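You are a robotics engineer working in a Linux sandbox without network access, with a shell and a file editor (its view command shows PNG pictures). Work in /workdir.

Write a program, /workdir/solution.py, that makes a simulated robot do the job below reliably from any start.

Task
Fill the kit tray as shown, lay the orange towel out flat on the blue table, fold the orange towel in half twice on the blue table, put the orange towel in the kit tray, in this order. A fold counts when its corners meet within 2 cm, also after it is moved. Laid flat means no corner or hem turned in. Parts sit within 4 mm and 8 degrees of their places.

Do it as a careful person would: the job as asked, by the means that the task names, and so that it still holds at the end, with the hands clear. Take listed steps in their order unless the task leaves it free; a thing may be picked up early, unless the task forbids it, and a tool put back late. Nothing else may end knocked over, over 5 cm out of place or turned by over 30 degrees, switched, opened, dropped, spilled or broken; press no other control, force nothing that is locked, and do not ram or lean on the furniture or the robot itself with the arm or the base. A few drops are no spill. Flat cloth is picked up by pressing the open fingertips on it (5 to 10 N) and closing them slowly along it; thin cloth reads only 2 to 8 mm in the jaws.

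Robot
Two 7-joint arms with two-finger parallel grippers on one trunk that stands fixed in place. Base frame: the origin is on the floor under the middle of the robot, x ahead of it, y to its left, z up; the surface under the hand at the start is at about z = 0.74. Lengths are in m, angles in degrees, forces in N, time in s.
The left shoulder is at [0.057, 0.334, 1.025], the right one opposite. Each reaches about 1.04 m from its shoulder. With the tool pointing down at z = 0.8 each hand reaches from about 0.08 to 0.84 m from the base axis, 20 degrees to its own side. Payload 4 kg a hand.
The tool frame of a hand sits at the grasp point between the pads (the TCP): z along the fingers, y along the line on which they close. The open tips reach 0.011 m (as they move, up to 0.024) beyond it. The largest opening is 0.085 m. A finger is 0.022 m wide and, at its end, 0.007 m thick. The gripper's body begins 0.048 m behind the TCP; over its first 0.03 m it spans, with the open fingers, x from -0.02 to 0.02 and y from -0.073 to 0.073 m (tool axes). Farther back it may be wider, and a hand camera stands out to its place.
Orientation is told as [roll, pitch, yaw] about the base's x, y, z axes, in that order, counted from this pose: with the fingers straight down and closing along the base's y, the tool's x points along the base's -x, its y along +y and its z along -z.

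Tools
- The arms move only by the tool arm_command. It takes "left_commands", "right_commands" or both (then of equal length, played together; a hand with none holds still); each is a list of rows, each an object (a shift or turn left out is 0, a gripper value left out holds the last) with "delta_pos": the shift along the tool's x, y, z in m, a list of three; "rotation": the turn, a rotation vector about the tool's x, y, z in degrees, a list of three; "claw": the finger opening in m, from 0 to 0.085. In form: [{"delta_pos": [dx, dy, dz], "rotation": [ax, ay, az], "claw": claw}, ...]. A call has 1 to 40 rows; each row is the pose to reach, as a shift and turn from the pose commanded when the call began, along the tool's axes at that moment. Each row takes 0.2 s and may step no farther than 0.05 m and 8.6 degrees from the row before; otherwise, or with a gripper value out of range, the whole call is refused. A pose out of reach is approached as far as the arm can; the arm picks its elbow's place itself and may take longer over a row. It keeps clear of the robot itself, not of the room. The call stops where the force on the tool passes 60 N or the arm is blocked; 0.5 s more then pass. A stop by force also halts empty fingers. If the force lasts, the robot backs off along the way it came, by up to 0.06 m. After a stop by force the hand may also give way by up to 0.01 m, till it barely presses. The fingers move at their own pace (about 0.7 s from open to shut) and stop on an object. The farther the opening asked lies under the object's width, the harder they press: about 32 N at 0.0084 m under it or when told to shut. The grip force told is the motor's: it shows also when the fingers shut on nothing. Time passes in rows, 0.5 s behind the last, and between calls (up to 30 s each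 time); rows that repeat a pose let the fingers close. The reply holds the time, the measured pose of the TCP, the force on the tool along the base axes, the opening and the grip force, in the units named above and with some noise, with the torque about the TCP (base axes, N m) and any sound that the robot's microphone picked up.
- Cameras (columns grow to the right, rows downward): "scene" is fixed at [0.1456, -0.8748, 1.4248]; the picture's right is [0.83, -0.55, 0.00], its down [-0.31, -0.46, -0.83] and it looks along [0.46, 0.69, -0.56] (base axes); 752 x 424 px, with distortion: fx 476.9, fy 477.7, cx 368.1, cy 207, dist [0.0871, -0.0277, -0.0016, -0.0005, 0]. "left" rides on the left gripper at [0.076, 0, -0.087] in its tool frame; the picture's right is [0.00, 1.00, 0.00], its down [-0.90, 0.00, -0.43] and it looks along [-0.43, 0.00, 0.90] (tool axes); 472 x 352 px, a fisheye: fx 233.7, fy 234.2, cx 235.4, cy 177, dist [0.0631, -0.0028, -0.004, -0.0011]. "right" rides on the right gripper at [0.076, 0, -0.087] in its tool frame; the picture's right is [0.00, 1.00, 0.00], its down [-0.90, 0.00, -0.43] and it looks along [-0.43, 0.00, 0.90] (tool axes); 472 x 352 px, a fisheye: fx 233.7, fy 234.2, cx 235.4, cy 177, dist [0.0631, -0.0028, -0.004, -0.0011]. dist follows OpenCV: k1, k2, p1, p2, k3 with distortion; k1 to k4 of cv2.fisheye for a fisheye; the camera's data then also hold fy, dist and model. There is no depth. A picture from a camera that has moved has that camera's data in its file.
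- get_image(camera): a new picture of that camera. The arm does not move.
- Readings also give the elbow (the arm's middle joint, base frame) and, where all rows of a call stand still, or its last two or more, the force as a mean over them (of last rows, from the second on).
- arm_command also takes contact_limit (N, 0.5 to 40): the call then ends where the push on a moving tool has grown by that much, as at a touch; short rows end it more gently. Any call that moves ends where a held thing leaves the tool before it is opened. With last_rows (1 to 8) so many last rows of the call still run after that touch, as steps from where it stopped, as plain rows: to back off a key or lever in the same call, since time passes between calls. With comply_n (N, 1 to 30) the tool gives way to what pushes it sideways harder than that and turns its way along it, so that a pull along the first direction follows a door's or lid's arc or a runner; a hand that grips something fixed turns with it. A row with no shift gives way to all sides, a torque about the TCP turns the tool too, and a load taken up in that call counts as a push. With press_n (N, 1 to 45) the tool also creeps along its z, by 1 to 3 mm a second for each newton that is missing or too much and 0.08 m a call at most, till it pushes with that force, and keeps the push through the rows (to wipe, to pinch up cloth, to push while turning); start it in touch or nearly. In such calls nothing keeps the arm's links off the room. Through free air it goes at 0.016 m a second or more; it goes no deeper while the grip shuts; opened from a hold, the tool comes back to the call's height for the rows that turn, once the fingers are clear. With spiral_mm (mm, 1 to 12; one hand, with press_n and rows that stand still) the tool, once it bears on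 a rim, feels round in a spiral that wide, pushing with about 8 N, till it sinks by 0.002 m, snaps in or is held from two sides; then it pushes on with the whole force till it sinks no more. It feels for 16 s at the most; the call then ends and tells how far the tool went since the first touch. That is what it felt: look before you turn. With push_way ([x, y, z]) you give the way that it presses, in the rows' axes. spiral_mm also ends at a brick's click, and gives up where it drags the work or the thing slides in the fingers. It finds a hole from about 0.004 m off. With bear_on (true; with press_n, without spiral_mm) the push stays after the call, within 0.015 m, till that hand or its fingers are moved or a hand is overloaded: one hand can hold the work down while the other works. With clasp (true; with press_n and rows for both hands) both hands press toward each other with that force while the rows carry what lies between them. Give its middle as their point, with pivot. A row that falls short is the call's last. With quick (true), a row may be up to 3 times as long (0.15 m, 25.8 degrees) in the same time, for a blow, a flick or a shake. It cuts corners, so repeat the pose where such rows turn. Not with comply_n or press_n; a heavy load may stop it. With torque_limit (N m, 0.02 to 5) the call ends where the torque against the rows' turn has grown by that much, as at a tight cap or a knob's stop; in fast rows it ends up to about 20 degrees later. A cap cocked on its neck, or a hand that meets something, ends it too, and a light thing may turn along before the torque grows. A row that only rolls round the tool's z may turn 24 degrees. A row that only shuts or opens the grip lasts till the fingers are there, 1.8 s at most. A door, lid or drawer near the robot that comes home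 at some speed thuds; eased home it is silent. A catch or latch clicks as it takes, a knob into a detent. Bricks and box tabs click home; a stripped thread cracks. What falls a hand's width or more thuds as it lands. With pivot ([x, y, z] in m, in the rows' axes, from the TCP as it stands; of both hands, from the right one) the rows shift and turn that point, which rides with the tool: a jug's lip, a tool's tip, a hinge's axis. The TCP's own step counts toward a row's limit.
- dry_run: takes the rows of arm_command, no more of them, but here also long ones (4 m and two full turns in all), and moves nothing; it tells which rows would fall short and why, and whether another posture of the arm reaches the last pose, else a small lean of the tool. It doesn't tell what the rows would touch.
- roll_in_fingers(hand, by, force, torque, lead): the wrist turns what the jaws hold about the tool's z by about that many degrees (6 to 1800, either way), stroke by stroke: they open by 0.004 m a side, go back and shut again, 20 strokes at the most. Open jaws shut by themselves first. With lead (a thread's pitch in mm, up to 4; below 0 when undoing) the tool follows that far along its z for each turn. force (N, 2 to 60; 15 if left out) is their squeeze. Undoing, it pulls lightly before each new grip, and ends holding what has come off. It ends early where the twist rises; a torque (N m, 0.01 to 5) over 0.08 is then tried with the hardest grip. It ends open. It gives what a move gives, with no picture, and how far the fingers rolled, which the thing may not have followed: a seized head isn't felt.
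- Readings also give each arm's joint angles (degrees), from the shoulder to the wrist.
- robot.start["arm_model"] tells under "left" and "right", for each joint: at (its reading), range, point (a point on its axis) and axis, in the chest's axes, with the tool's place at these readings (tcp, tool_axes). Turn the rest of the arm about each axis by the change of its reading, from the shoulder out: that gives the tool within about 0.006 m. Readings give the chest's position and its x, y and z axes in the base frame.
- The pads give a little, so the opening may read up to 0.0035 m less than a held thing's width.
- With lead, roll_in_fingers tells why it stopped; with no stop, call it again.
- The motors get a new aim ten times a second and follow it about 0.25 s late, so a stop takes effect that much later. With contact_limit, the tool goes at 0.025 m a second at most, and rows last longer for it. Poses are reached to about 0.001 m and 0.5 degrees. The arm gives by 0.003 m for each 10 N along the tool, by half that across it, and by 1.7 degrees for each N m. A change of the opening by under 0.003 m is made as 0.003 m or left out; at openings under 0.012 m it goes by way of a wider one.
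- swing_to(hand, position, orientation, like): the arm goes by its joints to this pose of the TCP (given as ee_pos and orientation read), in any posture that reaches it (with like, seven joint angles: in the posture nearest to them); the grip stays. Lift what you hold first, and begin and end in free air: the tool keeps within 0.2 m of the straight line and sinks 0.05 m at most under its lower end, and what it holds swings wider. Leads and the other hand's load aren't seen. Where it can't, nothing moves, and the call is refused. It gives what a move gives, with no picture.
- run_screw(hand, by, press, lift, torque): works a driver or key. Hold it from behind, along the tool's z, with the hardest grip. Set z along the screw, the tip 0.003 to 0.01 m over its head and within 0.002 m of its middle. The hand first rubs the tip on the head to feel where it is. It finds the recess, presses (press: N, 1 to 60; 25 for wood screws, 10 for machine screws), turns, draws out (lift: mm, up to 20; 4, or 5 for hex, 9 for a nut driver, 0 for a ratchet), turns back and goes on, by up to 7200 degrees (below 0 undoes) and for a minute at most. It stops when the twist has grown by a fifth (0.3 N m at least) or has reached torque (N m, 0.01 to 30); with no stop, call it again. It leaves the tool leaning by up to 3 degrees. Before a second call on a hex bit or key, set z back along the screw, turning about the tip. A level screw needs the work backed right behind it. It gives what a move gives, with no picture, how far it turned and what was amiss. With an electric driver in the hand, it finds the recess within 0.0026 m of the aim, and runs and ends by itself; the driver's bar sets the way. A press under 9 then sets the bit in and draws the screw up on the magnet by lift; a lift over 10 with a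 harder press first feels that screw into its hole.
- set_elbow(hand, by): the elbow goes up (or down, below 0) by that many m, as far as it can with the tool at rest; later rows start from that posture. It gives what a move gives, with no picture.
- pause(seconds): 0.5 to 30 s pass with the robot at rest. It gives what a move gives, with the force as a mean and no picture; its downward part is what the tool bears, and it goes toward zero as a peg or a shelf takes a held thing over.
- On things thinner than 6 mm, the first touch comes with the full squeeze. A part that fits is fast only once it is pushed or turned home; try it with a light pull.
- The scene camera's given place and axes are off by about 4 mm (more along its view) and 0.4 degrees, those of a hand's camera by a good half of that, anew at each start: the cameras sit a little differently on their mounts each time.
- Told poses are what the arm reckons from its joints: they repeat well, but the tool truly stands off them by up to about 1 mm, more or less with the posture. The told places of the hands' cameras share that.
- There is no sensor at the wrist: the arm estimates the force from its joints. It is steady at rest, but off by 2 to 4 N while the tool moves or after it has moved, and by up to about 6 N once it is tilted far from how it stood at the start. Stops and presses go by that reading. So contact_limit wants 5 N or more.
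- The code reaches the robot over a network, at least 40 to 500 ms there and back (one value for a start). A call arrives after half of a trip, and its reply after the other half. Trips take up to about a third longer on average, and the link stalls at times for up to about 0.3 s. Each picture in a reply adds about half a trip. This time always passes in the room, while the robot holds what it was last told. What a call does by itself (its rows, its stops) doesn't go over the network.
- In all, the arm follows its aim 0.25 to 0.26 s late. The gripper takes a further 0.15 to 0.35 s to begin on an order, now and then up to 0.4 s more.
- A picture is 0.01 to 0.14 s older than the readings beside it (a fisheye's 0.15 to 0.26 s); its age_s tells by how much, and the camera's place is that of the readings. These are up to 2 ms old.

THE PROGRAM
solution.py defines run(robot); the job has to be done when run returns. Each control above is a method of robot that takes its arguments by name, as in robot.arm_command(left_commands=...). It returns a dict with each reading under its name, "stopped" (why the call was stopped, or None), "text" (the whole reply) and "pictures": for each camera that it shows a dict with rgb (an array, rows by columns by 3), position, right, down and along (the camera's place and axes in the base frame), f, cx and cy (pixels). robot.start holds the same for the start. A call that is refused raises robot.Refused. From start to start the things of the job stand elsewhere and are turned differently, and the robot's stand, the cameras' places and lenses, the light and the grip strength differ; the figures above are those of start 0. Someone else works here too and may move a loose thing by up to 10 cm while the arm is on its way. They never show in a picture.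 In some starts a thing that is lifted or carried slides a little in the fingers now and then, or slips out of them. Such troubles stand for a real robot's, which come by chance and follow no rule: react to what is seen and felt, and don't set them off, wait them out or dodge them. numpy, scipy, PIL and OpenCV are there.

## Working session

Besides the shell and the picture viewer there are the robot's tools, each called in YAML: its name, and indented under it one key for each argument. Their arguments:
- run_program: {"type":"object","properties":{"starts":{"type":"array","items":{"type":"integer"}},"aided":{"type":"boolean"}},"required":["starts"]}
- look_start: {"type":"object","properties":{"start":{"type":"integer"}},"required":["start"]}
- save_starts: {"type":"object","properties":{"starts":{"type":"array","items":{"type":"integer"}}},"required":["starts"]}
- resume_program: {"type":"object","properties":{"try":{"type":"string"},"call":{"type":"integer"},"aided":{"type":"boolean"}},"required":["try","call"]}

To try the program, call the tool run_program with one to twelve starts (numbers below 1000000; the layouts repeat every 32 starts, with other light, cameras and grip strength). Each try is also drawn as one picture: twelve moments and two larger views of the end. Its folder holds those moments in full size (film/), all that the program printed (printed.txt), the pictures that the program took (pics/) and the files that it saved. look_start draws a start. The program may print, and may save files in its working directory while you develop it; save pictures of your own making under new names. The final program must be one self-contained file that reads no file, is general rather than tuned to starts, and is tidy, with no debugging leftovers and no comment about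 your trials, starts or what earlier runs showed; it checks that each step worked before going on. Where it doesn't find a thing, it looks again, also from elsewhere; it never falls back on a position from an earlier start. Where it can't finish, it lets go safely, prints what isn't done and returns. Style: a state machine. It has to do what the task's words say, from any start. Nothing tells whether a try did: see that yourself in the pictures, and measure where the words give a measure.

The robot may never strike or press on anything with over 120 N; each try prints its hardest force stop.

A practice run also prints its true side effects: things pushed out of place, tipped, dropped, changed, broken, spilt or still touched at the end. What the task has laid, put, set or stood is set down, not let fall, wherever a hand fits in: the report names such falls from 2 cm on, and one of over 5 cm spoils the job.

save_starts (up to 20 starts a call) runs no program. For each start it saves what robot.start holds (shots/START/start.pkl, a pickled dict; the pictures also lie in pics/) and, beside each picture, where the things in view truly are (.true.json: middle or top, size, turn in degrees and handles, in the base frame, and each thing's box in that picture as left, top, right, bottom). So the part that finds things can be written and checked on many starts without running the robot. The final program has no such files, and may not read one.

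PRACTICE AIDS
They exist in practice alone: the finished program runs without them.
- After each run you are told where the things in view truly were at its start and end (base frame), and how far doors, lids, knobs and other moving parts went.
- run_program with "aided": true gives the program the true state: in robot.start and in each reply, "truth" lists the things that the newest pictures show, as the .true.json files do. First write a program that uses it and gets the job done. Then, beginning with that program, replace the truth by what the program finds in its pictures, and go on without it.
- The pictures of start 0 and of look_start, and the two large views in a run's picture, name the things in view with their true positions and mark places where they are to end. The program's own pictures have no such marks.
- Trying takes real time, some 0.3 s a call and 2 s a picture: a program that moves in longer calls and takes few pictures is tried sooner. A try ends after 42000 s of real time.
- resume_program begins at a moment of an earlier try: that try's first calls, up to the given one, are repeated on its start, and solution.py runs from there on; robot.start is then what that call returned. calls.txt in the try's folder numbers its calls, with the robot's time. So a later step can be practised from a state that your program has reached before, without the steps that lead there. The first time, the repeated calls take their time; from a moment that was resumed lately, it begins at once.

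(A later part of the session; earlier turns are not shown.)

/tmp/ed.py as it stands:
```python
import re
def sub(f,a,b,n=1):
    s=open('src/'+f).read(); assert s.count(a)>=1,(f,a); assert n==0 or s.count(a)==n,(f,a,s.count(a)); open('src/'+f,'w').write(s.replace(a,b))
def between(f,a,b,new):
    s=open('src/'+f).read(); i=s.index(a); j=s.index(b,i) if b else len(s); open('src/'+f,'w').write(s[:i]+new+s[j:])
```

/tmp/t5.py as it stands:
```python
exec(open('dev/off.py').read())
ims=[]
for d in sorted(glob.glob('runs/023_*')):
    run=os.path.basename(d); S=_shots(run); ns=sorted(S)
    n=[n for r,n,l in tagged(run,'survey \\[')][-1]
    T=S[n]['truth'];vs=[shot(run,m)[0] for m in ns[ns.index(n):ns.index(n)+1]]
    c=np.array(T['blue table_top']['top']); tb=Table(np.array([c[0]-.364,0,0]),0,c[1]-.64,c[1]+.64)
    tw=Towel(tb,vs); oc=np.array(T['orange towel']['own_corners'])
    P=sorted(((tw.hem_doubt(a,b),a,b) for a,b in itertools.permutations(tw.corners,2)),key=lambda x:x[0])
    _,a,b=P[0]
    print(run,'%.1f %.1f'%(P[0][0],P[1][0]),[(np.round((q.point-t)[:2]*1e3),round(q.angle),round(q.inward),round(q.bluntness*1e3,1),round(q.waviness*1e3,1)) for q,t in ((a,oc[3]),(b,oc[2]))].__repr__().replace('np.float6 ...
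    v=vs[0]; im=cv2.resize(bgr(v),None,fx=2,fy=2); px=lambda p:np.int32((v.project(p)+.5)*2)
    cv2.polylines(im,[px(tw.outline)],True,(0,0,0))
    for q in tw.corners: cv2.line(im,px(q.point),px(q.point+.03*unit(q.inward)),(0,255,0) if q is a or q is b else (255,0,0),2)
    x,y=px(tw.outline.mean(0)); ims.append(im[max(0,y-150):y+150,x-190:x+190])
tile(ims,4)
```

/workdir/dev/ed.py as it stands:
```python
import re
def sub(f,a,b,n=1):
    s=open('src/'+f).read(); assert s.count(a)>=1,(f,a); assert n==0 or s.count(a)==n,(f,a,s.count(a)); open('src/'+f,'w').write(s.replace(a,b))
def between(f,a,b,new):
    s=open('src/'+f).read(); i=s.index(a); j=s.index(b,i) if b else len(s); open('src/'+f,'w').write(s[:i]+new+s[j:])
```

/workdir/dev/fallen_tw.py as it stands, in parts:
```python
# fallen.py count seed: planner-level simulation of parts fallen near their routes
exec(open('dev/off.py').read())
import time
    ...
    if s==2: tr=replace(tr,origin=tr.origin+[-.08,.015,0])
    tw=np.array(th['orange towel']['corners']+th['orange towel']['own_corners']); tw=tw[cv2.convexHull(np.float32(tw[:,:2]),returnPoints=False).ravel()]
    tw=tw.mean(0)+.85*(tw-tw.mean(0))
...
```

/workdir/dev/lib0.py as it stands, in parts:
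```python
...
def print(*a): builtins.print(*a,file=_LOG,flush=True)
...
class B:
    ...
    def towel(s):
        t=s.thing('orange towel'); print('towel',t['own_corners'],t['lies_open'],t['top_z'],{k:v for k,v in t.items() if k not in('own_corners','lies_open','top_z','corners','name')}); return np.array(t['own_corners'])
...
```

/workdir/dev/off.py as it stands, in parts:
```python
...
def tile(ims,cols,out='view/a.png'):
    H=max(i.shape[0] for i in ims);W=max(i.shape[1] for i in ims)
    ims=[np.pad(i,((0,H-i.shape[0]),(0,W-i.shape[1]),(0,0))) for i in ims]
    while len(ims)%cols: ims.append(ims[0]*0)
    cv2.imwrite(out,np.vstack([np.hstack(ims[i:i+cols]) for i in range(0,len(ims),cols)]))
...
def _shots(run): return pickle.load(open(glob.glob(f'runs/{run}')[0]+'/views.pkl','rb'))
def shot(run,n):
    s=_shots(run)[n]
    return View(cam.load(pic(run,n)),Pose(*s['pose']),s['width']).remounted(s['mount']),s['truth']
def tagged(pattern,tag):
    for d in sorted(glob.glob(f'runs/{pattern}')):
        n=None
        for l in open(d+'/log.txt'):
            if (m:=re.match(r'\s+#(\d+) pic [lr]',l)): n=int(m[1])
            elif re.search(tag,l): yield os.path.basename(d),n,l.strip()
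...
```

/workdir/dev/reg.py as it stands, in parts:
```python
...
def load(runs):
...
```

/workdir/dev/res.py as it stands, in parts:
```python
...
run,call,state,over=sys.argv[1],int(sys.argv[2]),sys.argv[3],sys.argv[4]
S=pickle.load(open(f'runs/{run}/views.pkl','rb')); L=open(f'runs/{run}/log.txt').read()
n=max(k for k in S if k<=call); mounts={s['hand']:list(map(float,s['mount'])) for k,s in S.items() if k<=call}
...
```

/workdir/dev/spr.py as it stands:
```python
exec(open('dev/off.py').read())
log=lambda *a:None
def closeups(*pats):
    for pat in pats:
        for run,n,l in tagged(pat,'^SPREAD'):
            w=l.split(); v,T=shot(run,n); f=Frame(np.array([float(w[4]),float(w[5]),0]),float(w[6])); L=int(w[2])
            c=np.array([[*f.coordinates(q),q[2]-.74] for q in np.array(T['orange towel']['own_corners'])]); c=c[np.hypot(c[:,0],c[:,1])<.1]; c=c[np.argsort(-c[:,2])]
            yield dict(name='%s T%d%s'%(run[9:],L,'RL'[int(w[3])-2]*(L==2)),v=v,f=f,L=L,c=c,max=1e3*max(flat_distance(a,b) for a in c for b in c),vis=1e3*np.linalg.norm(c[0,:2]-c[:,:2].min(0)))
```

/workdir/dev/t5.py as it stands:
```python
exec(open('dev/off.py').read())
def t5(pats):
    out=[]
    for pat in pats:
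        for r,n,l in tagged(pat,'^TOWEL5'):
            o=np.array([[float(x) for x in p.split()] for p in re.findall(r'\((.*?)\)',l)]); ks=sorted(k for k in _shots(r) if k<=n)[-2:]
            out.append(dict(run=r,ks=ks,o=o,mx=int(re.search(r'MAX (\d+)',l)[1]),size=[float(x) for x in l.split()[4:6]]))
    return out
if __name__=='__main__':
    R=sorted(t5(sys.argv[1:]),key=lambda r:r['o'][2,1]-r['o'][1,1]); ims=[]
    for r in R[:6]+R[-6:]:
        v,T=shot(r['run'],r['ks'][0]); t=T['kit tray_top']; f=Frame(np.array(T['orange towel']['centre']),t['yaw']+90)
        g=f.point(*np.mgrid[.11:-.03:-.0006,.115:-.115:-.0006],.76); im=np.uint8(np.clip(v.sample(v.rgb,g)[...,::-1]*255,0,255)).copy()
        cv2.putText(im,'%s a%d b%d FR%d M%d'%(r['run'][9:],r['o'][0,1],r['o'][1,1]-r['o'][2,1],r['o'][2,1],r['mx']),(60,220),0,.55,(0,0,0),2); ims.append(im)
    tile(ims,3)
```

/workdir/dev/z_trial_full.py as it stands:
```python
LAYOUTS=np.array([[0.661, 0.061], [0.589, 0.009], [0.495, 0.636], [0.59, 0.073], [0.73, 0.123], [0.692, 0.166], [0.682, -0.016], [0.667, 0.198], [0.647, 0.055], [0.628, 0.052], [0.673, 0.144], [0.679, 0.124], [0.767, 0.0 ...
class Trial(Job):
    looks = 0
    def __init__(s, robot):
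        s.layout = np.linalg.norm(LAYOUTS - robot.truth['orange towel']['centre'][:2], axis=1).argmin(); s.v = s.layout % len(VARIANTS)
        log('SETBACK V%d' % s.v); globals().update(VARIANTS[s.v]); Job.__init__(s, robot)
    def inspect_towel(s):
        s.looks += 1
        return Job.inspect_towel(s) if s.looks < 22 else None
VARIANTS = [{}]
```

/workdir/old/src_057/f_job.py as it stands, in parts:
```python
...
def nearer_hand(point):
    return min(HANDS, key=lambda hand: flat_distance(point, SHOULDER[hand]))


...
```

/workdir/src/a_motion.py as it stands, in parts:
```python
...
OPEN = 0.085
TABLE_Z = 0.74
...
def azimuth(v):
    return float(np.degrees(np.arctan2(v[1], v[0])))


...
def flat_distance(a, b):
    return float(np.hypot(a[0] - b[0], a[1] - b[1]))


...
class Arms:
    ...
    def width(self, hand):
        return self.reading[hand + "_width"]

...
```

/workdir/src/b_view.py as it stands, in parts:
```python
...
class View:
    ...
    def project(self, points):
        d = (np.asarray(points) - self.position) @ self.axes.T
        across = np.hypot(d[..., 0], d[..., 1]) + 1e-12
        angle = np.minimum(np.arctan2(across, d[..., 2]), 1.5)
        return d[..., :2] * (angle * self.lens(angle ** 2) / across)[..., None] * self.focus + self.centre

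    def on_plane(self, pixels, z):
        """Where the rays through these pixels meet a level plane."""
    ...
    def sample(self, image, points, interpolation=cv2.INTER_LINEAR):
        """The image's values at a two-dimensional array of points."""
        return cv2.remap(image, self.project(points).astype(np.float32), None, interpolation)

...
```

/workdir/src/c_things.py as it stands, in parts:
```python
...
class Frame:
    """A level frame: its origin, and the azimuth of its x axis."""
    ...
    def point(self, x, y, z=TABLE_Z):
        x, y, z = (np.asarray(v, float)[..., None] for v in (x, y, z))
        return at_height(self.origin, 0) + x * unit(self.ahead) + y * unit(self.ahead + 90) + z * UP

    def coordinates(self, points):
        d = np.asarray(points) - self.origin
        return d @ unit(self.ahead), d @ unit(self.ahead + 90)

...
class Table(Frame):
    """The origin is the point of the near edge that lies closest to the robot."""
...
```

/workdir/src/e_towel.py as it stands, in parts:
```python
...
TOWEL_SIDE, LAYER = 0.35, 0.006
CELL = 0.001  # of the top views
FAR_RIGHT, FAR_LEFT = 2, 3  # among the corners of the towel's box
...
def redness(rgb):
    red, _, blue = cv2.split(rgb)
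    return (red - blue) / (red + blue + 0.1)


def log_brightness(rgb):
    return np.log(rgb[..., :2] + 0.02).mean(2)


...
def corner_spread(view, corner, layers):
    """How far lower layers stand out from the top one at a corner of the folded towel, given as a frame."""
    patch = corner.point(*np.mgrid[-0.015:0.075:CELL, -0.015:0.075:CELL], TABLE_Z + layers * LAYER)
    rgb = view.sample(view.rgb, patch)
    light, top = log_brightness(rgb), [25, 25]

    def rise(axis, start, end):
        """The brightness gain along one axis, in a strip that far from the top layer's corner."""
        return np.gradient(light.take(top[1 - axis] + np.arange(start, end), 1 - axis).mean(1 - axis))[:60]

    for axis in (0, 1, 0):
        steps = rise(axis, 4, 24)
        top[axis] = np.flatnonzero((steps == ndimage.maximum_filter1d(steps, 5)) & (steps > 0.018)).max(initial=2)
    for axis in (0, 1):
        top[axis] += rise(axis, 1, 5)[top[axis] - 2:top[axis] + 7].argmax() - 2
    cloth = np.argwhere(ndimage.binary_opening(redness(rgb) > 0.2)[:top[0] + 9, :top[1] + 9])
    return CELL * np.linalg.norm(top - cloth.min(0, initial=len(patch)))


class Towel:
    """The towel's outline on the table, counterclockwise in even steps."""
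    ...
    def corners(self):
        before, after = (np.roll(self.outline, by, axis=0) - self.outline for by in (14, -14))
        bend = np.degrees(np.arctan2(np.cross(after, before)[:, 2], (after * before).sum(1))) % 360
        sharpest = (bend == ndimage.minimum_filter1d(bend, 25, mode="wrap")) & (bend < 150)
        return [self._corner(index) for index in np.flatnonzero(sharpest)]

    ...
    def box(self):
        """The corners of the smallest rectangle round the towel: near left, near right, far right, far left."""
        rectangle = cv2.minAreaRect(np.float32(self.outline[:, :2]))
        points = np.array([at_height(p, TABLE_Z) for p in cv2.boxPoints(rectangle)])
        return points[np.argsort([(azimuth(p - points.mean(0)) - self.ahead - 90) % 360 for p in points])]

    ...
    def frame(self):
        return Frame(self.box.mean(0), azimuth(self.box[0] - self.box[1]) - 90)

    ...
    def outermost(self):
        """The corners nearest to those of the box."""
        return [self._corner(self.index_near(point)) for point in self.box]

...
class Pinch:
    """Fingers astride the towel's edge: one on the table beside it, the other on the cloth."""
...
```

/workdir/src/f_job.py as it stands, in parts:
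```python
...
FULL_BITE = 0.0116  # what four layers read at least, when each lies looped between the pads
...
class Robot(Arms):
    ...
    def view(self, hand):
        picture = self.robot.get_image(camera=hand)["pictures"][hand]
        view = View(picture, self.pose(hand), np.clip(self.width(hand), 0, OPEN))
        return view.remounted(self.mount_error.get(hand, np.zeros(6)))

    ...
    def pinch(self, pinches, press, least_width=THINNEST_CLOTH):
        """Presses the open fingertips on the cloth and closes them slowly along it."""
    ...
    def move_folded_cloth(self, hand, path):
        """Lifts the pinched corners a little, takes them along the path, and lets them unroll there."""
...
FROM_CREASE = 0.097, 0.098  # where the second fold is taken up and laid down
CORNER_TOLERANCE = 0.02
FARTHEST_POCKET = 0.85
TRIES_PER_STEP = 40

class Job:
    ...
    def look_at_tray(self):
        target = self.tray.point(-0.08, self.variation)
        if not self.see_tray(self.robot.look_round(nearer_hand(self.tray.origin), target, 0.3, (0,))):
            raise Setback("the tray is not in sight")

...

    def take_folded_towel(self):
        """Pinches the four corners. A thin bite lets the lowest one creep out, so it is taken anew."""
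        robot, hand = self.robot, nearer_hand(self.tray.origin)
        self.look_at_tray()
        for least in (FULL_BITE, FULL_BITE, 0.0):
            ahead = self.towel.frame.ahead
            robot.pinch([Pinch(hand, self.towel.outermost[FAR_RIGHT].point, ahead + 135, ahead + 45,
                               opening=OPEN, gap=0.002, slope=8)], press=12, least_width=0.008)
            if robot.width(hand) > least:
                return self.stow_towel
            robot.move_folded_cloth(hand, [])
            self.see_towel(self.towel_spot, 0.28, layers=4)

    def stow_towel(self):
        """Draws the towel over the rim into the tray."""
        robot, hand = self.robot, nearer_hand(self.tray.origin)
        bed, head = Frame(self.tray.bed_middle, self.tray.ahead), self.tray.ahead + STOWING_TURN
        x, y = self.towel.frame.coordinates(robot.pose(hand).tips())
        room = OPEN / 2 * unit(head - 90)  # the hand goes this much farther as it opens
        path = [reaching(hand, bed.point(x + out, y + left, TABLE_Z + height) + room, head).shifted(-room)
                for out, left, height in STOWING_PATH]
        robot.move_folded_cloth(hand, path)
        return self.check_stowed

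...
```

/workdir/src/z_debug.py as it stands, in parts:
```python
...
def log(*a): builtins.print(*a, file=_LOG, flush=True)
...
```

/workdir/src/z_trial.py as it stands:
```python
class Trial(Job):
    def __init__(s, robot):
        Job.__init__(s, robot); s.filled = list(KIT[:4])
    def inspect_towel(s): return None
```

```bash
cd /workdir && grep -E "^(PLAN|PART.*close|SETB|Trace)" runs/109*/log.txt | cut -c1-140; rm -f view/a.png; cat > dev/c5.py <<'E'
exec(open('dev/spr.py').read())
D=[d for d in closeups('089_*','091_*','097_*','108_*','11*') if d['L']==5]
def crop(d):
    patch=d['f'].point(*np.mgrid[-0.015:0.085:.0005,-0.015:0.085:.0005],.77)
    im=np.uint8(np.clip(d['v'].sample(d['v'].rgb,patch)[:,:,::-1]*255,0,255)).copy()
    for q,col in zip(d['c'],[(0,255,0),(255,0,0),(255,255,0),(255,0,255)]):
        p=d['v'].on_plane(d['v'].project(d['f'].point(q[0],q[1],q[2]+.74)[None])[0],.77); x,y=d['f'].coordinates(p)
        cv2.circle(im,(int((y+.015)*2000),int((x+.015)*2000)),2,col,-1)
    cv2.putText(im,'%s m%.0f s%.0f'%(d['name'][:3],d['max'],1e3*corner_spread(d['v'],d['f'],5)),(50,190),0,.5,(0,0,0),1)
    return im
if __name__=='__main__':
    print(len(D)); tile([crop(d) for d in sorted(D,key=lambda d:-d['max'])[:28]],7)
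E
python3 dev/c5.py
```

```text
PART appli close [-1.2 -0.4 -6. ] lean 90/90 yaw 7
PLAN right <0.517 -0.049 0.773 h-16 t-25 r0> <0.427 -0.113 0.793 h-31 t65 r0> 9.667754614269661 False
PART appli close [-0.4  1.1  0. ] lean 0/0 yaw 0
PLAN right <0.437 -0.119 0.793 h-32 t10 r0> <0.703 -0.642 0.801 h-90 t10 r0> 0.8185147935185628 True
PART appli close SEATED [-0.   1.4  0. ] lean 0/0 yaw -1
58
```

View /workdir/view/a.png

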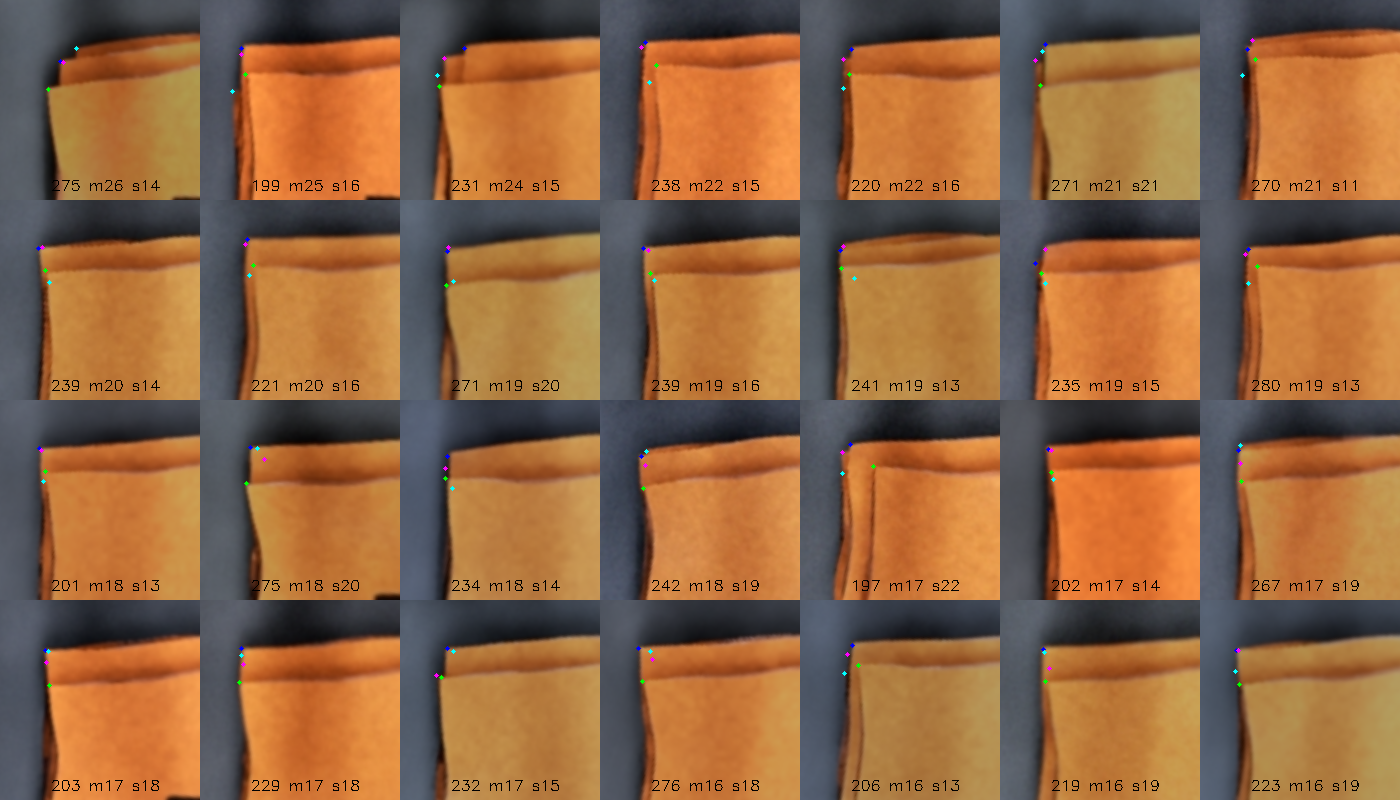

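```bash
cd /workdir; cat dev/t5b.py; cat > dev/g5.py <<'E'
import glob,re,sys,numpy as np
R=[]
for f in sorted(sum((glob.glob(f'runs/{p}/log.txt') for p in sys.argv[1:]),[])):
    L=open(f).read()
    for m in re.finditer(r'TOWEL5 .*',L):
        pre=L[:m.start()]; i=pre.rindex('GRIP'); g=float(re.match(r'GRIP \[([\d.]+)',pre[i:])[1]); F=float(re.findall(r' w [\d.]+ ([\d.]+)',pre[:i])[-1])
        w2=float(re.findall(r' w ([\d.]+) ([\d.]+)',pre[i:])[0][0])
        o=lambda l:np.array(re.findall(r'\((-?\d+) (-?\d+)\)',l),int)
        t4=re.findall('TOWEL4.*',pre)[-1]; a,b=o(t4),o(m[0]); n=pre[pre.rindex('STATE check_second'):].count('GRIP')
        R.append((g*1e4,F,w2*1e4,n,b[2,1]-b[1,1],b[2,1],int(re.search(r'MAX (\d+)',t4)[1]),int(re.search(r'MAX (\d+)',m[0])[1]),int(f[14:17])))
R=np.array(sorted(R)); print('g F w2 n b-3 b-top T4 T5 start')
print(' | '.join(' '.join('%.0f'%x for x in r) for r in R))
print(np.corrcoef(R.T)[[0,1,2,4,7]].round(2))
E
python3 dev/g5.py '089_*' '091_*' '097_*' '108_*'
```

```text
__name__='x'; exec(open('dev/t5.py').read()); log=lambda *a:None
R=t5('055_* 062_* 073_* 077_* 089_* 091_* 097_*'.split()); rows=[]
for r in R:
    L=open(f"runs/{r['run']}/log.txt").read(); tb=[float(x) for x in re.search(r'TABLE (.*)',L)[1].split()]
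    vs=[shot(r['run'],k)[0] for k in r['ks']]; T=shot(r['run'],r['ks'][0])[1]
    table=Table(np.array([tb[0],tb[1],0]),tb[2],0,0); y=table.coordinates(np.array(T['kit tray_top']['top']))[1]; table=replace(table,right_end=y-.26,left_end=y+.3)
    tw=Towel(table,table.ahead,vs,5); spot,on=tw.box[2:4]; F=Frame(spot,azimuth(on-spot))
    nxt=[k for k in _shots(r['run']) if r['ks'][1]<k<r['ks'][1]+5]
    if nxt: vs.append(shot(r['run'],nxt[0])[0])
    out=[]
    for v in vs:
        p=F.point(*np.mgrid[-.015:.215:CELL,.015:.04:CELL],TABLE_Z+.024); rgb=v.sample(v.rgb,p)
        red=redness(rgb).mean(1); li=np.gradient(log_brightness(rgb).mean(1))
        red=np.clip((red-.05)/.3,0,1); right=40-red[:40].sum(); left=150+red[150:].sum()
        st=li[:60]; top=np.flatnonzero((st==ndimage.maximum_filter1d(st,5))&(st>.012)).max(initial=2)
        out.append([left-top,left-right])
    rows.append(dict(r,m=np.array(out)))
pickle.dump(rows,open('/tmp/t5.pkl','wb'))
g F w2 n b-3 b-top T4 T5 start
99 30 96 1 18 8 19 19 241 | 104 36 100 1 14 1 15 14 197 | 104 39 99 1 9 -4 22 24 231 | 105 41 105 1 17 7 17 20 221 | 108 29 99 1 11 7 14 19 235 | 108 40 104 1 21 11 15 25 199 | 108 41 104 1 7 -2 19 14 232 | 108 42 100 1 17 7 13 18 201 | 108 43 108 3 19 0 16 19 271 | 108 45 103 1 15 9 11 16 230 | 111 31 107 1 20 11 17 22 238 | 111 39 107 1 12 6 17 17 197 | 112 40 108 3 20 11 15 21 270 | 112 40 108 1 14 1 17 17 232 | 113 42 108 1 16 10 18 22 220 | 115 32 113 1 11 8 16 18 234 | 116 36 111 1 10 6 13 16 206 | 117 43 112 1 8 0 10 10 198 | 117 45 111 1 8 -6 20 15 228 | 118 33 115 1 3 -11 17 16 218 | 119 26 115 1 14 2 15 14 196 | 120 38 116 1 15 0 14 15 204 | 120 41 116 2 6 -11 16 21 271 | 122 29 119 1 16 6 11 17 202 | 123 31 120 1 5 -3 17 9 241 | 123 38 120 1 13 5 11 14 240 | 124 21 111 1 12 2 15 12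 205 | 124 26 120 1 16 11 15 19 280 | 124 33 120 1 8 -10 18 18 242 | 124 40 120 2 9 -2 14 14 277 | 125 39 119 1 6 -1 15 13 231 | 125 40 116 3 8 -13 22 26 275 | 125 40 122 2 10 -7 15 17 267 | 127 31 120 1 12 0 10 13 273 | 127 34 124 1 9 2 15 14 237 | 127 36 124 1 9 -5 15 14 237 | 127 36 125 1 6 -8 14 15 200 | 128 21 122 1 9 -3 13 13 269 | 128 42 125 2 6 -11 15 18 275 | 129 32 124 1 10 -4 16 14 242 | 129 36 123 1 11 4 14 15 240 | 130 31 122 1 5 -8 17 17 229 | 131 21 125 1 -1 -13 18 14 269 | 131 23 129 1 12 -4 15 16 223 | 131 32 124 1 10 -1 15 14 235 | 131 32 129 1 9 -3 12 13 234 | 132 36 124 1 6 -10 15 17 203 | 133 24 123 1 17 6 14 19 239 | 133 24 123 1 19 8 12 20 239 | 133 37 129 1 10 -5 13 16 278 | 136 20 127 1 9 -5 16 16 219 | 137 21 129 1 12 6 13 13 225 | 137 24 133 1 10 0 12 13 236 | 140 21 132 1 5 -7 16 14 227 | 140 23 137 1 -4 -6 18 7 236 | 144 20 141 1 4 -5 14 12 272 | 144 23 137 1 5 -9 15 16 276 | 147 20 141 1 7 -5 16 15 269 | 148 19 141 1 10 2 14 13 224 | 152 18 144 1 7 -2 13 10 195
[[ 1.   -0.69  0.98 -0.15 -0.52 -0.44 -0.26 -0.49  0.22]
 [-0.69  1.   -0.64  0.36  0.25  0.09  0.14  0.38 -0.04]
 [ 0.98 -0.64  1.   -0.12 -0.54 -0.46 -0.26 -0.52  0.25]
 [-0.52  0.25 -0.54  0.13  1.    0.8  -0.21  0.53 -0.16]
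 [-0.49  0.38 -0.52  0.39  0.53  0.24  0.38  1.    0.14]]
```

```bash
cd /workdir && cat > dev/spr2.py <<'E'
exec(open('dev/spr.py').read())
def parts(view, corner, layers):
    patch = corner.point(*np.mgrid[-0.015:0.075:CELL, -0.015:0.075:CELL], TABLE_Z + layers * LAYER)
    rgb = view.sample(view.rgb, patch)
    light, top = log_brightness(rgb), [25, 25]
    def rise(axis, start, end):
        return np.gradient(light.take(top[1 - axis] + np.arange(start, end), 1 - axis).mean(1 - axis))[:60]
    for axis in (0, 1, 0):
        steps = rise(axis, 4, 24)
        top[axis] = np.flatnonzero((steps == ndimage.maximum_filter1d(steps, 5)) & (steps > 0.018)).max(initial=2)
    for axis in (0, 1):
        top[axis] += rise(axis, 1, 5)[top[axis] - 2:top[axis] + 7].argmax() - 2
    return top, ndimage.binary_opening(redness(rgb) > 0.2), rgb
out=[]
for d in closeups('073_*','077_*','089_*','091_*','097_*','106_*','108_*'):
    d['top'],d['mask'],d['rgb']=parts(d['v'],d['f'],d['L']); d['s']=1e3*corner_spread(d['v'],d['f'],d['L']); del d['v'],d['f']; out.append(d)
pickle.dump(out,open('/tmp/spr.pkl','wb'))
E
python3 dev/spr2.py; cat > /tmp/e.py <<'E'
import pickle,numpy as np
from scipy.spatial.distance import pdist
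D=pickle.load(open('/tmp/spr.pkl','rb'))
def new(d,k,w=25):
    c=np.argwhere(d['mask'][:d['top'][0]+w,:d['top'][1]+w])
    if not len(c): return 99
    return pdist([d['top'],c[(c@[1,k]).argmin()],c[(c@[k,1]).argmin()]]).max()
for L in (2,4,5):
    S=[d for d in D if d['L']==L]; m=np.array([d['max'] for d in S]); t=np.array([1e3*np.linalg.norm(d['c'][:,:2]-d['c'][0,:2],axis=1).max() for d in S])
    print(L,len(S),'bad',(m>20).sum(),'bad from top',(t>20).sum())
    for nm,s in [('old',[d['s'] for d in S])]+[(k,[new(d,k) for d in S]) for k in (.2,.3,.4,.6)]:
        s=np.array(s); e=(s-t)[(t>8)&(t<30)]; print('  ',nm,'err %.1f %.1f'%(e.mean(),e.std()),np.percentile(e,[0,5,95,100]).round(1),[(th,int(((s>=th)&(m>20)).sum()),int(((s>=th)&(m<=20)).sum())) for th in (17,18,19,20)])
E
python3 /tmp/e.py
```

```text
2 226 bad 5 bad from top 5
   old err -2.4 2.4 [-17.5  -4.7   0.6   2.5] [(17, 2, 2), (18, 2, 1), (19, 1, 1), (20, 1, 1)]
   0.2 err 1.2 4.2 [-3.3 -3.   8.2 21.3] [(17, 4, 49), (18, 4, 43), (19, 4, 39), (20, 3, 32)]
   0.3 err -0.4 2.6 [-5.1 -3.3  4.1 10.1] [(17, 4, 20), (18, 3, 14), (19, 3, 9), (20, 3, 3)]
   0.4 err -1.1 2.0 [-5.1 -4.   2.4  7. ] [(17, 4, 11), (18, 3, 7), (19, 2, 4), (20, 2, 1)]
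   0.6 err -1.7 1.5 [-5.1 -4.1  0.8  3.6] [(17, 4, 5), (18, 3, 2), (19, 2, 1), (20, 2, 0)]
4 114 bad 13 bad from top 13
   old err 0.2 2.2 [-13.2  -2.3   3.5   5.9] [(17, 12, 31), (18, 11, 21), (19, 11, 12), (20, 9, 6)]
   0.2 err 1.2 2.3 [-2.6 -1.6  5.6  9.6] [(17, 13, 35), (18, 13, 25), (19, 13, 16), (20, 10, 14)]
   0.3 err 0.1 1.4 [-4.  -1.7  2.4  6.1] [(17, 13, 23), (18, 13, 17), (19, 12, 9), (20, 9, 7)]
   0.4 err -0.1 1.4 [-4.  -1.9  1.8  6.1] [(17, 13, 20), (18, 13, 15), (19, 12, 7), (20, 8, 4)]
   0.6 err -0.5 1.5 [-5.8 -2.2  1.7  6.1] [(17, 12, 19), (18, 12, 14), (19, 11, 6), (20, 7, 4)]
5 83 bad 13 bad from top 5
   old err 1.9 3.8 [-12.4  -4.3   4.9  23.7] [(17, 2, 22), (18, 2, 14), (19, 2, 8), (20, 2, 3)]
   0.2 err 3.9 4.4 [-7.7  0.1 11.1 29.7] [(17, 4, 33), (18, 4, 27), (19, 4, 20), (20, 4, 16)]
   0.3 err 2.0 2.7 [-7.7  0.   4.6 20.9] [(17, 4, 21), (18, 4, 13), (19, 4, 5), (20, 4, 3)]
   0.4 err 1.6 2.7 [-7.7 -0.6  3.6 20.9] [(17, 4, 16), (18, 4, 9), (19, 4, 3), (20, 4, 0)]
   0.6 err 1.1 2.8 [-7.7 -1.4  3.1 20.9] [(17, 4, 15), (18, 4, 9), (19, 4, 2), (20, 4, 0)]
```

```bash
cd /workdir && python3 - <<'E'
exec(open('dev/ed.py').read())
sub('e_towel.py','''    cloth = np.argwhere(ndimage.binary_opening(redness(rgb) > 0.2)[:top[0] + 9, :top[1] + 9])
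    return CELL * np.linalg.norm(top - cloth.min(0, initial=len(patch)))
''','''    cloth = np.vstack([top, np.argwhere(ndimage.binary_opening(redness(rgb) > 0.2)[:top[0] + 25, :top[1] + 25])])
    tips = [cloth[(cloth @ way).argmin()] for way in ((1, 0.4), (0.4, 1))]
    return CELL * max(flat_distance(*pair) for pair in itertools.combinations([top, *tips], 2))
''')
sub('e_towel.py','"""How far lower layers stand out from the top one at a corner of the folded towel, given as a frame."""','"""How far apart the tips of the layers lie at a corner of the folded towel, given as a frame."""')
sub('f_job.py','CORNER_TOLERANCE = 0.02\n','CORNER_TOLERANCE = 0.019\n')
E
cat > dev/t5c.py <<'E'
exec(open('dev/off.py').read()); log=lambda *a:None
rows=[]
for pat in '073_* 077_* 089_* 091_* 097_* 108_* 11[0-9]_*'.split():
  for run,n,l in tagged(pat,'^TOWEL5'):
    L=open(f"runs/{run}/log.txt").read(); tb=[float(x) for x in re.search(r'TABLE (.*)',L)[1].split()]
    ks=sorted(k for k in _shots(run) if k<=n)[-2:]+[k for k in _shots(run) if n<k<n+5][:1]
    if len(ks)<3: continue
    vs=[shot(run,k)[0] for k in ks]; T=shot(run,ks[0])[1]
    table=Table(np.array([tb[0],tb[1],0]),tb[2],0,0); y=table.coordinates(np.array(T['kit tray_top']['top']))[1]; table=replace(table,right_end=y-.26,left_end=y+.3)
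    tw=Towel(table,table.ahead,vs[:2],5); spot,on=tw.box[2:4]; F=Frame(spot,azimuth(on-spot))
    p=F.point(*np.mgrid[-.015:.215:CELL,-.015:.215:CELL],TABLE_Z+.024)
    c=np.array([[*F.coordinates(q),q[2]-.74] for q in np.array(T['orange towel']['own_corners'])])
    rows.append(dict(run=run,o=np.array(re.findall(r'\((-?\d+) (-?\d+)\)',l),int),max=int(re.search(r'MAX (\d+)',l)[1]),size=tw.size,ims=[v.sample(v.rgb,p) for v in vs],cams=[(*F.coordinates(v.position),v.position[2]-.74) for v in vs],c=c,top=T['orange towel']['top_z'],mid=F.coordinates(np.array(T['orange towel']['centre']))))
pickle.dump(rows,open('/tmp/t5.pkl','wb'))
rows.sort(key=lambda r:r['o'][2,1]-r['o'][1,1]); ims=[]
for r in rows[:12]+rows[-12:]:
    im=np.uint8(np.clip(r['ims'][0][:,:,::-1]*255,0,255)).copy(); cv2.putText(im,'%s b3 %d m%d'%(r['run'][-3:],r['o'][2,1]-r['o'][1,1],r['max']),(40,120),0,.5,(0,0,0),1); ims.append(im)
tile(ims,6); print(len(rows))
E
rm -f view/a.png; python3 dev/t5c.py
```

```text
83
```

View /workdir/view/a.png

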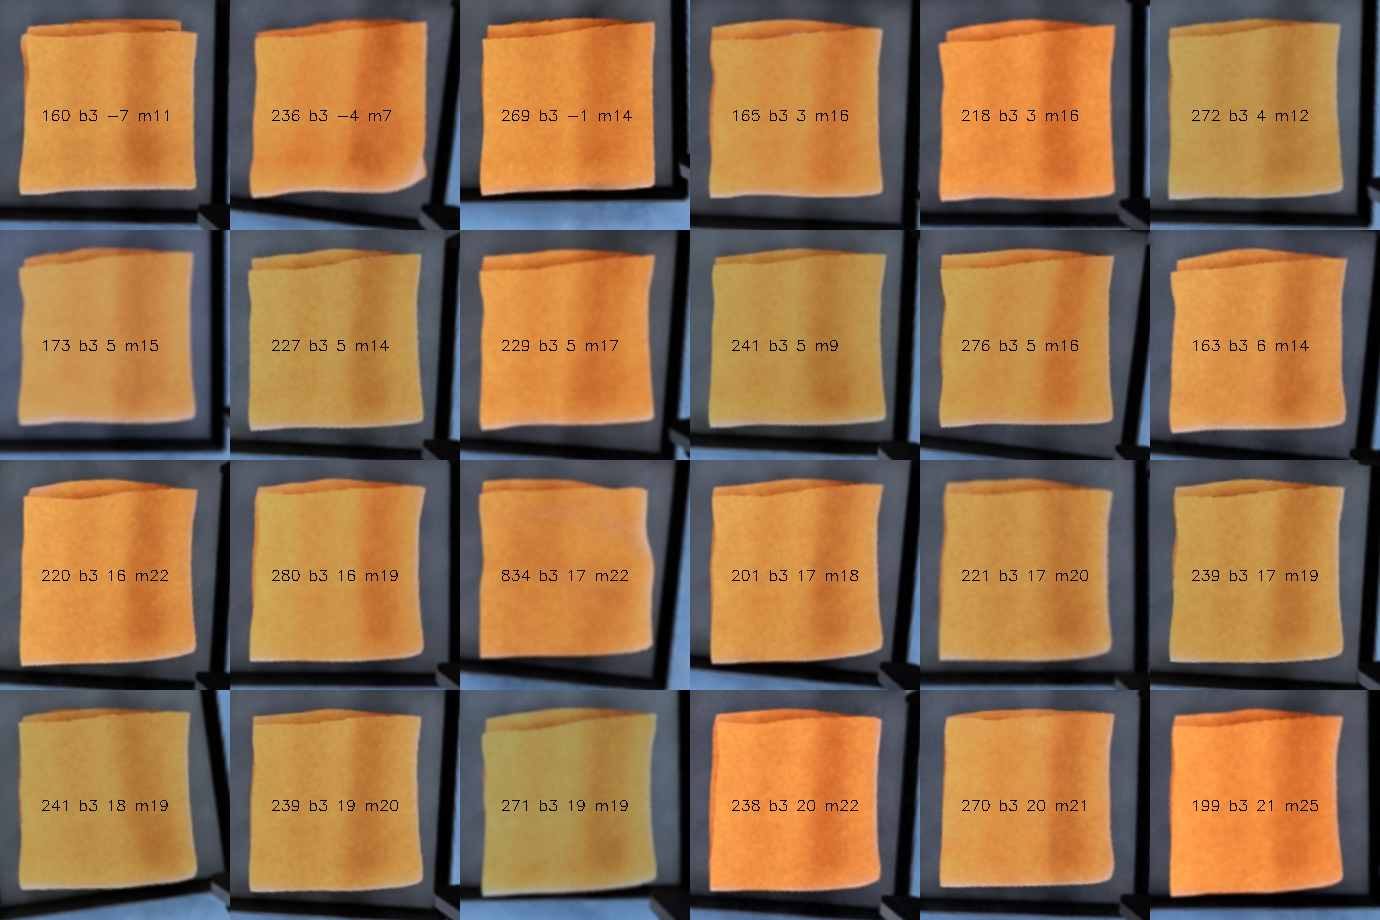

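```bash
cd /workdir && cat > /tmp/e2.py <<'E'
import pickle,numpy as np,cv2
from scipy import ndimage
R=pickle.load(open('/tmp/t5.pkl','rb'))
def red(rgb): return (rgb[...,0]-rgb[...,2])/(rgb[...,0]+rgb[...,2]+.1)
y=np.array([r['o'][2,1]-r['o'][:2,1].min() for r in R]); m=np.array([r['max'] for r in R])
def length(im,a,b,th): return (red(im)>th)[:,a+15:b+15].sum(0).mean()
for a,b in ((10,20),(15,40),(40,80),(120,160)):
  for th in (.1,.2,.3):
    X=np.array([[length(im,a,b,th) for im in r['ims']] for r in R]); X=np.c_[X,X[:,:2].mean(1),X[:,:2].min(1)]
    print(a,b,th,[round(float(np.corrcoef(x,y)[0,1]),2) for x in X.T],X.std(0).round(1))
print('size',np.corrcoef([r['size'][0] for r in R],y)[0,1])
x=np.array([min(length(im,15,40,.2) for im in r['ims'][:2]) for r in R]); o=np.argsort(x)
print(' '.join('%.0f:%d/%d'%(x[i],y[i],m[i]) for i in o))
E
python3 /tmp/e2.py
```

```text
10 20 0.1 [0.48, 0.47, 0.57, 0.48, 0.47] [4.8 4.8 5.3 4.8 4.9]
10 20 0.2 [0.23, 0.29, 0.51, 0.27, 0.22] [7.7 7.  5.9 7.2 7.9]
10 20 0.3 [-0.04, -0.03, 0.28, -0.04, -0.05] [40.1 29.2 10.1 32.7 41.8]
15 40 0.1 [0.65, 0.66, 0.54, 0.66, 0.65] [3.9 3.8 5.4 3.8 3.9]
15 40 0.2 [0.54, 0.62, 0.55, 0.59, 0.53] [4.5 4.3 5.2 4.3 4.6]
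15 40 0.3 [-0.05, 0.02, 0.32, -0.02, -0.05] [35.4 22.3  7.4 26.6 36.5]
40 80 0.1 [0.72, 0.74, 0.29, 0.73, 0.72] [ 4.1  3.9 11.8  4.   4.1]
40 80 0.2 [0.71, 0.74, 0.2, 0.73, 0.71] [ 4.6  4.7 15.9  4.6  4.6]
40 80 0.3 [0.08, 0.39, 0.13, 0.16, 0.08] [21.7  7.8 18.7 14.3 21.7]
120 160 0.1 [0.31, 0.29, 0.04, 0.3, 0.29] [ 3.2  3.4 18.1  3.3  3.3]
120 160 0.2 [0.3, 0.23, 0.04, 0.27, 0.24] [ 3.5  4.  23.1  3.8  4. ]
120 160 0.3 [0.14, -0.06, -0.0, -0.02, -0.06] [ 6.4 23.7 44.3 14.3 23.7]
size 0.5716796657685336
155:16/17 159:14/17 162:10/21 162:12/16 163:5/15 163:0/7 164:8/26 164:9/14 165:15/16 165:6/9 165:0/11 166:8/18 167:10/13 167:12/13 167:10/14 167:12/12 167:15/15 168:7/14 168:7/15 168:7/12 168:10/17 168:7/16 168:10/21 168:12/13 168:9/14 169:8/10 169:9/13 169:8/10 170:18/18 170:7/10 170:3/16 170:7/17 170:11/16 170:15/17 170:1/14 170:12/14 170:15/15 170:9/15 170:7/31 170:20/21 170:14/14 170:10/15 170:13/13 170:19/19 170:4/16 171:13/13 171:9/17 171:6/14 171:13/13 171:12/14 171:10/16 172:18/19 172:7/18 172:12/12 173:12/12 173:19/19 173:14/14 173:18/18 173:14/14 173:12/14 173:12/13 173:13/14 173:12/13 173:15/24 173:13/13 173:18/19 173:16/16 173:19/20 174:8/15 174:15/15 175:20/20 175:20/25 176:11/11 176:16/17 176:22/22 176:14/14 177:17/17 177:18/18 178:19/19 178:22/22 179:17/22 179:19/19 184:24/25
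```

```bash
cd /workdir && cat >> /tmp/e2.py <<'E'
print()
x=np.array([np.mean([length(im,40,80,.1) for im in r['ims'][:2]]) for r in R]); x2=np.array([np.mean([length(im,130,160,.1) for im in r['ims'][:2]]) for r in R])
w=np.array([np.mean([length(im.swapaxes(0,1),40,140,.1) for im in r['ims'][:2]]) for r in R])
for nm,A in (('x',[x]),('x,x2',[x,x2]),('x,w',[x,w]),('all',[x,x2,w])):
    A=np.c_[np.array(A).T,np.ones(len(x))]; c=np.linalg.lstsq(A,y,rcond=None)[0]; print(nm,c.round(2),(A@c-y).std().round(2),y.std().round(2))
o=np.argsort(x); print(' '.join('%.1f:%d/%d'%(x[i],y[i],m[i]) for i in o[-40:]))
E
python3 /tmp/e2.py | tail -n 5
```

```text
x [   0.94 -156.66] 3.47 5.11
x,x2 [   1.16   -0.45 -117.2 ] 3.26 5.11
x,w [  0.92  -0.43 -79.39] 3.29 5.11
all [  1.09  -0.33  -0.28 -78.19] 3.2 5.11
180.5:13/13 180.6:14/14 180.6:12/12 180.7:19/19 180.8:17/22 181.0:18/19 181.0:12/12 181.0:18/18 181.2:15/24 181.3:13/13 181.4:16/17 181.5:13/14 181.6:15/15 181.8:20/25 181.8:15/15 181.8:16/16 181.9:16/17 181.9:12/14 182.1:12/12 182.2:14/14 182.2:13/13 182.2:12/13 182.3:19/20 182.4:7/18 182.8:19/19 182.9:8/15 183.4:14/14 183.9:22/22 183.9:12/14 183.9:20/20 184.0:12/13 184.2:19/19 184.3:18/19 184.6:17/17 184.7:18/18 184.7:18/18 185.1:11/11 186.2:22/22 186.4:19/19 186.8:24/25
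```

```bash
cd /workdir && python3 - <<'E'
exec(open('dev/ed.py').read())
between('f_job.py','    def take_folded_towel','    def stow_towel','''    def take_folded_towel(self):
        """Pinches the four corners. A thin bite would let the lowest one creep out, so it is taken anew."""
        robot, hand, ahead = self.robot, nearer_hand(self.tray.origin), self.towel.frame.ahead
        self.look_at_tray()
        robot.pinch([Pinch(hand, self.towel.outermost[FAR_RIGHT].point, ahead + 135, ahead + 45,
                           opening=OPEN, gap=0.002, slope=8)], press=12, least_width=0.008)
        if robot.width(hand) > FULL_BITE:
            return self.stow_towel
        self.tries += 1
        robot.move_folded_cloth(hand, [])
        return self.check_second_fold

''')
sub('f_job.py','TRIES_PER_STEP = 40','TRIES_PER_STEP = 60')
E
cp dev/z_trial_full.py src/z_trial.py; sed -i 's/s.looks < 22/s.looks < 16/' src/z_trial.py; sh build.sh; cat dev/dg.py
```

```text
# dg.py pattern -> compact digest of the towel stages
import sys,glob,re
for d in sorted(glob.glob('runs/'+sys.argv[1])):
    out='\n'+d[5:]; n=0
    for l in open(d+'/log.txt'):
        l=l.strip(); w=l.split()
        if l.startswith('TOWEL1'): out+='\n %d: %s'%(n,w[2])+(' t'+w[9] if len(w)>9 else ''); n+=1; a=float(w[2])
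        elif l.startswith('FLAT?') and a>.8: out+=' '+re.sub(r'\s+',' ',l[6:].split(']')[0])+']'
        elif l.startswith('GRIP'): out+=' g'+'/'.join('%.0f'%(1e4*x) for x in eval(l[5:]))
        elif l.startswith('HEM'): out+=' '+','.join('%.1f%s'%(x,'FN'[y]) for x,y in eval(l[4:]))
        elif l.startswith('GAP'): out+=' >%.0f/%.0f'%(1e4*float(w[2]),1e4*float(w[3]))
        elif l.startswith('SETBACK'): out+=' !'+l[8:60]
        elif re.match('STATE (trail|undo|nudge|shake|draw|put_tray)',l): out+=' '+w[1][:6]
        elif re.match('TOWEL[245]',l): out+=('\n   ' if l[5]!='4' else ' | ')+'T'+l[5]+' '+re.sub(r' z \[.*| top.*','',' '.join(w[4:]))
        elif l.startswith('SPREAD'): out+=' s'+w[1]
        elif re.match('SEEN|DONE|NOT|Traceback',l): out+=' '+l[:60]
    print(out,end='')
print()
```

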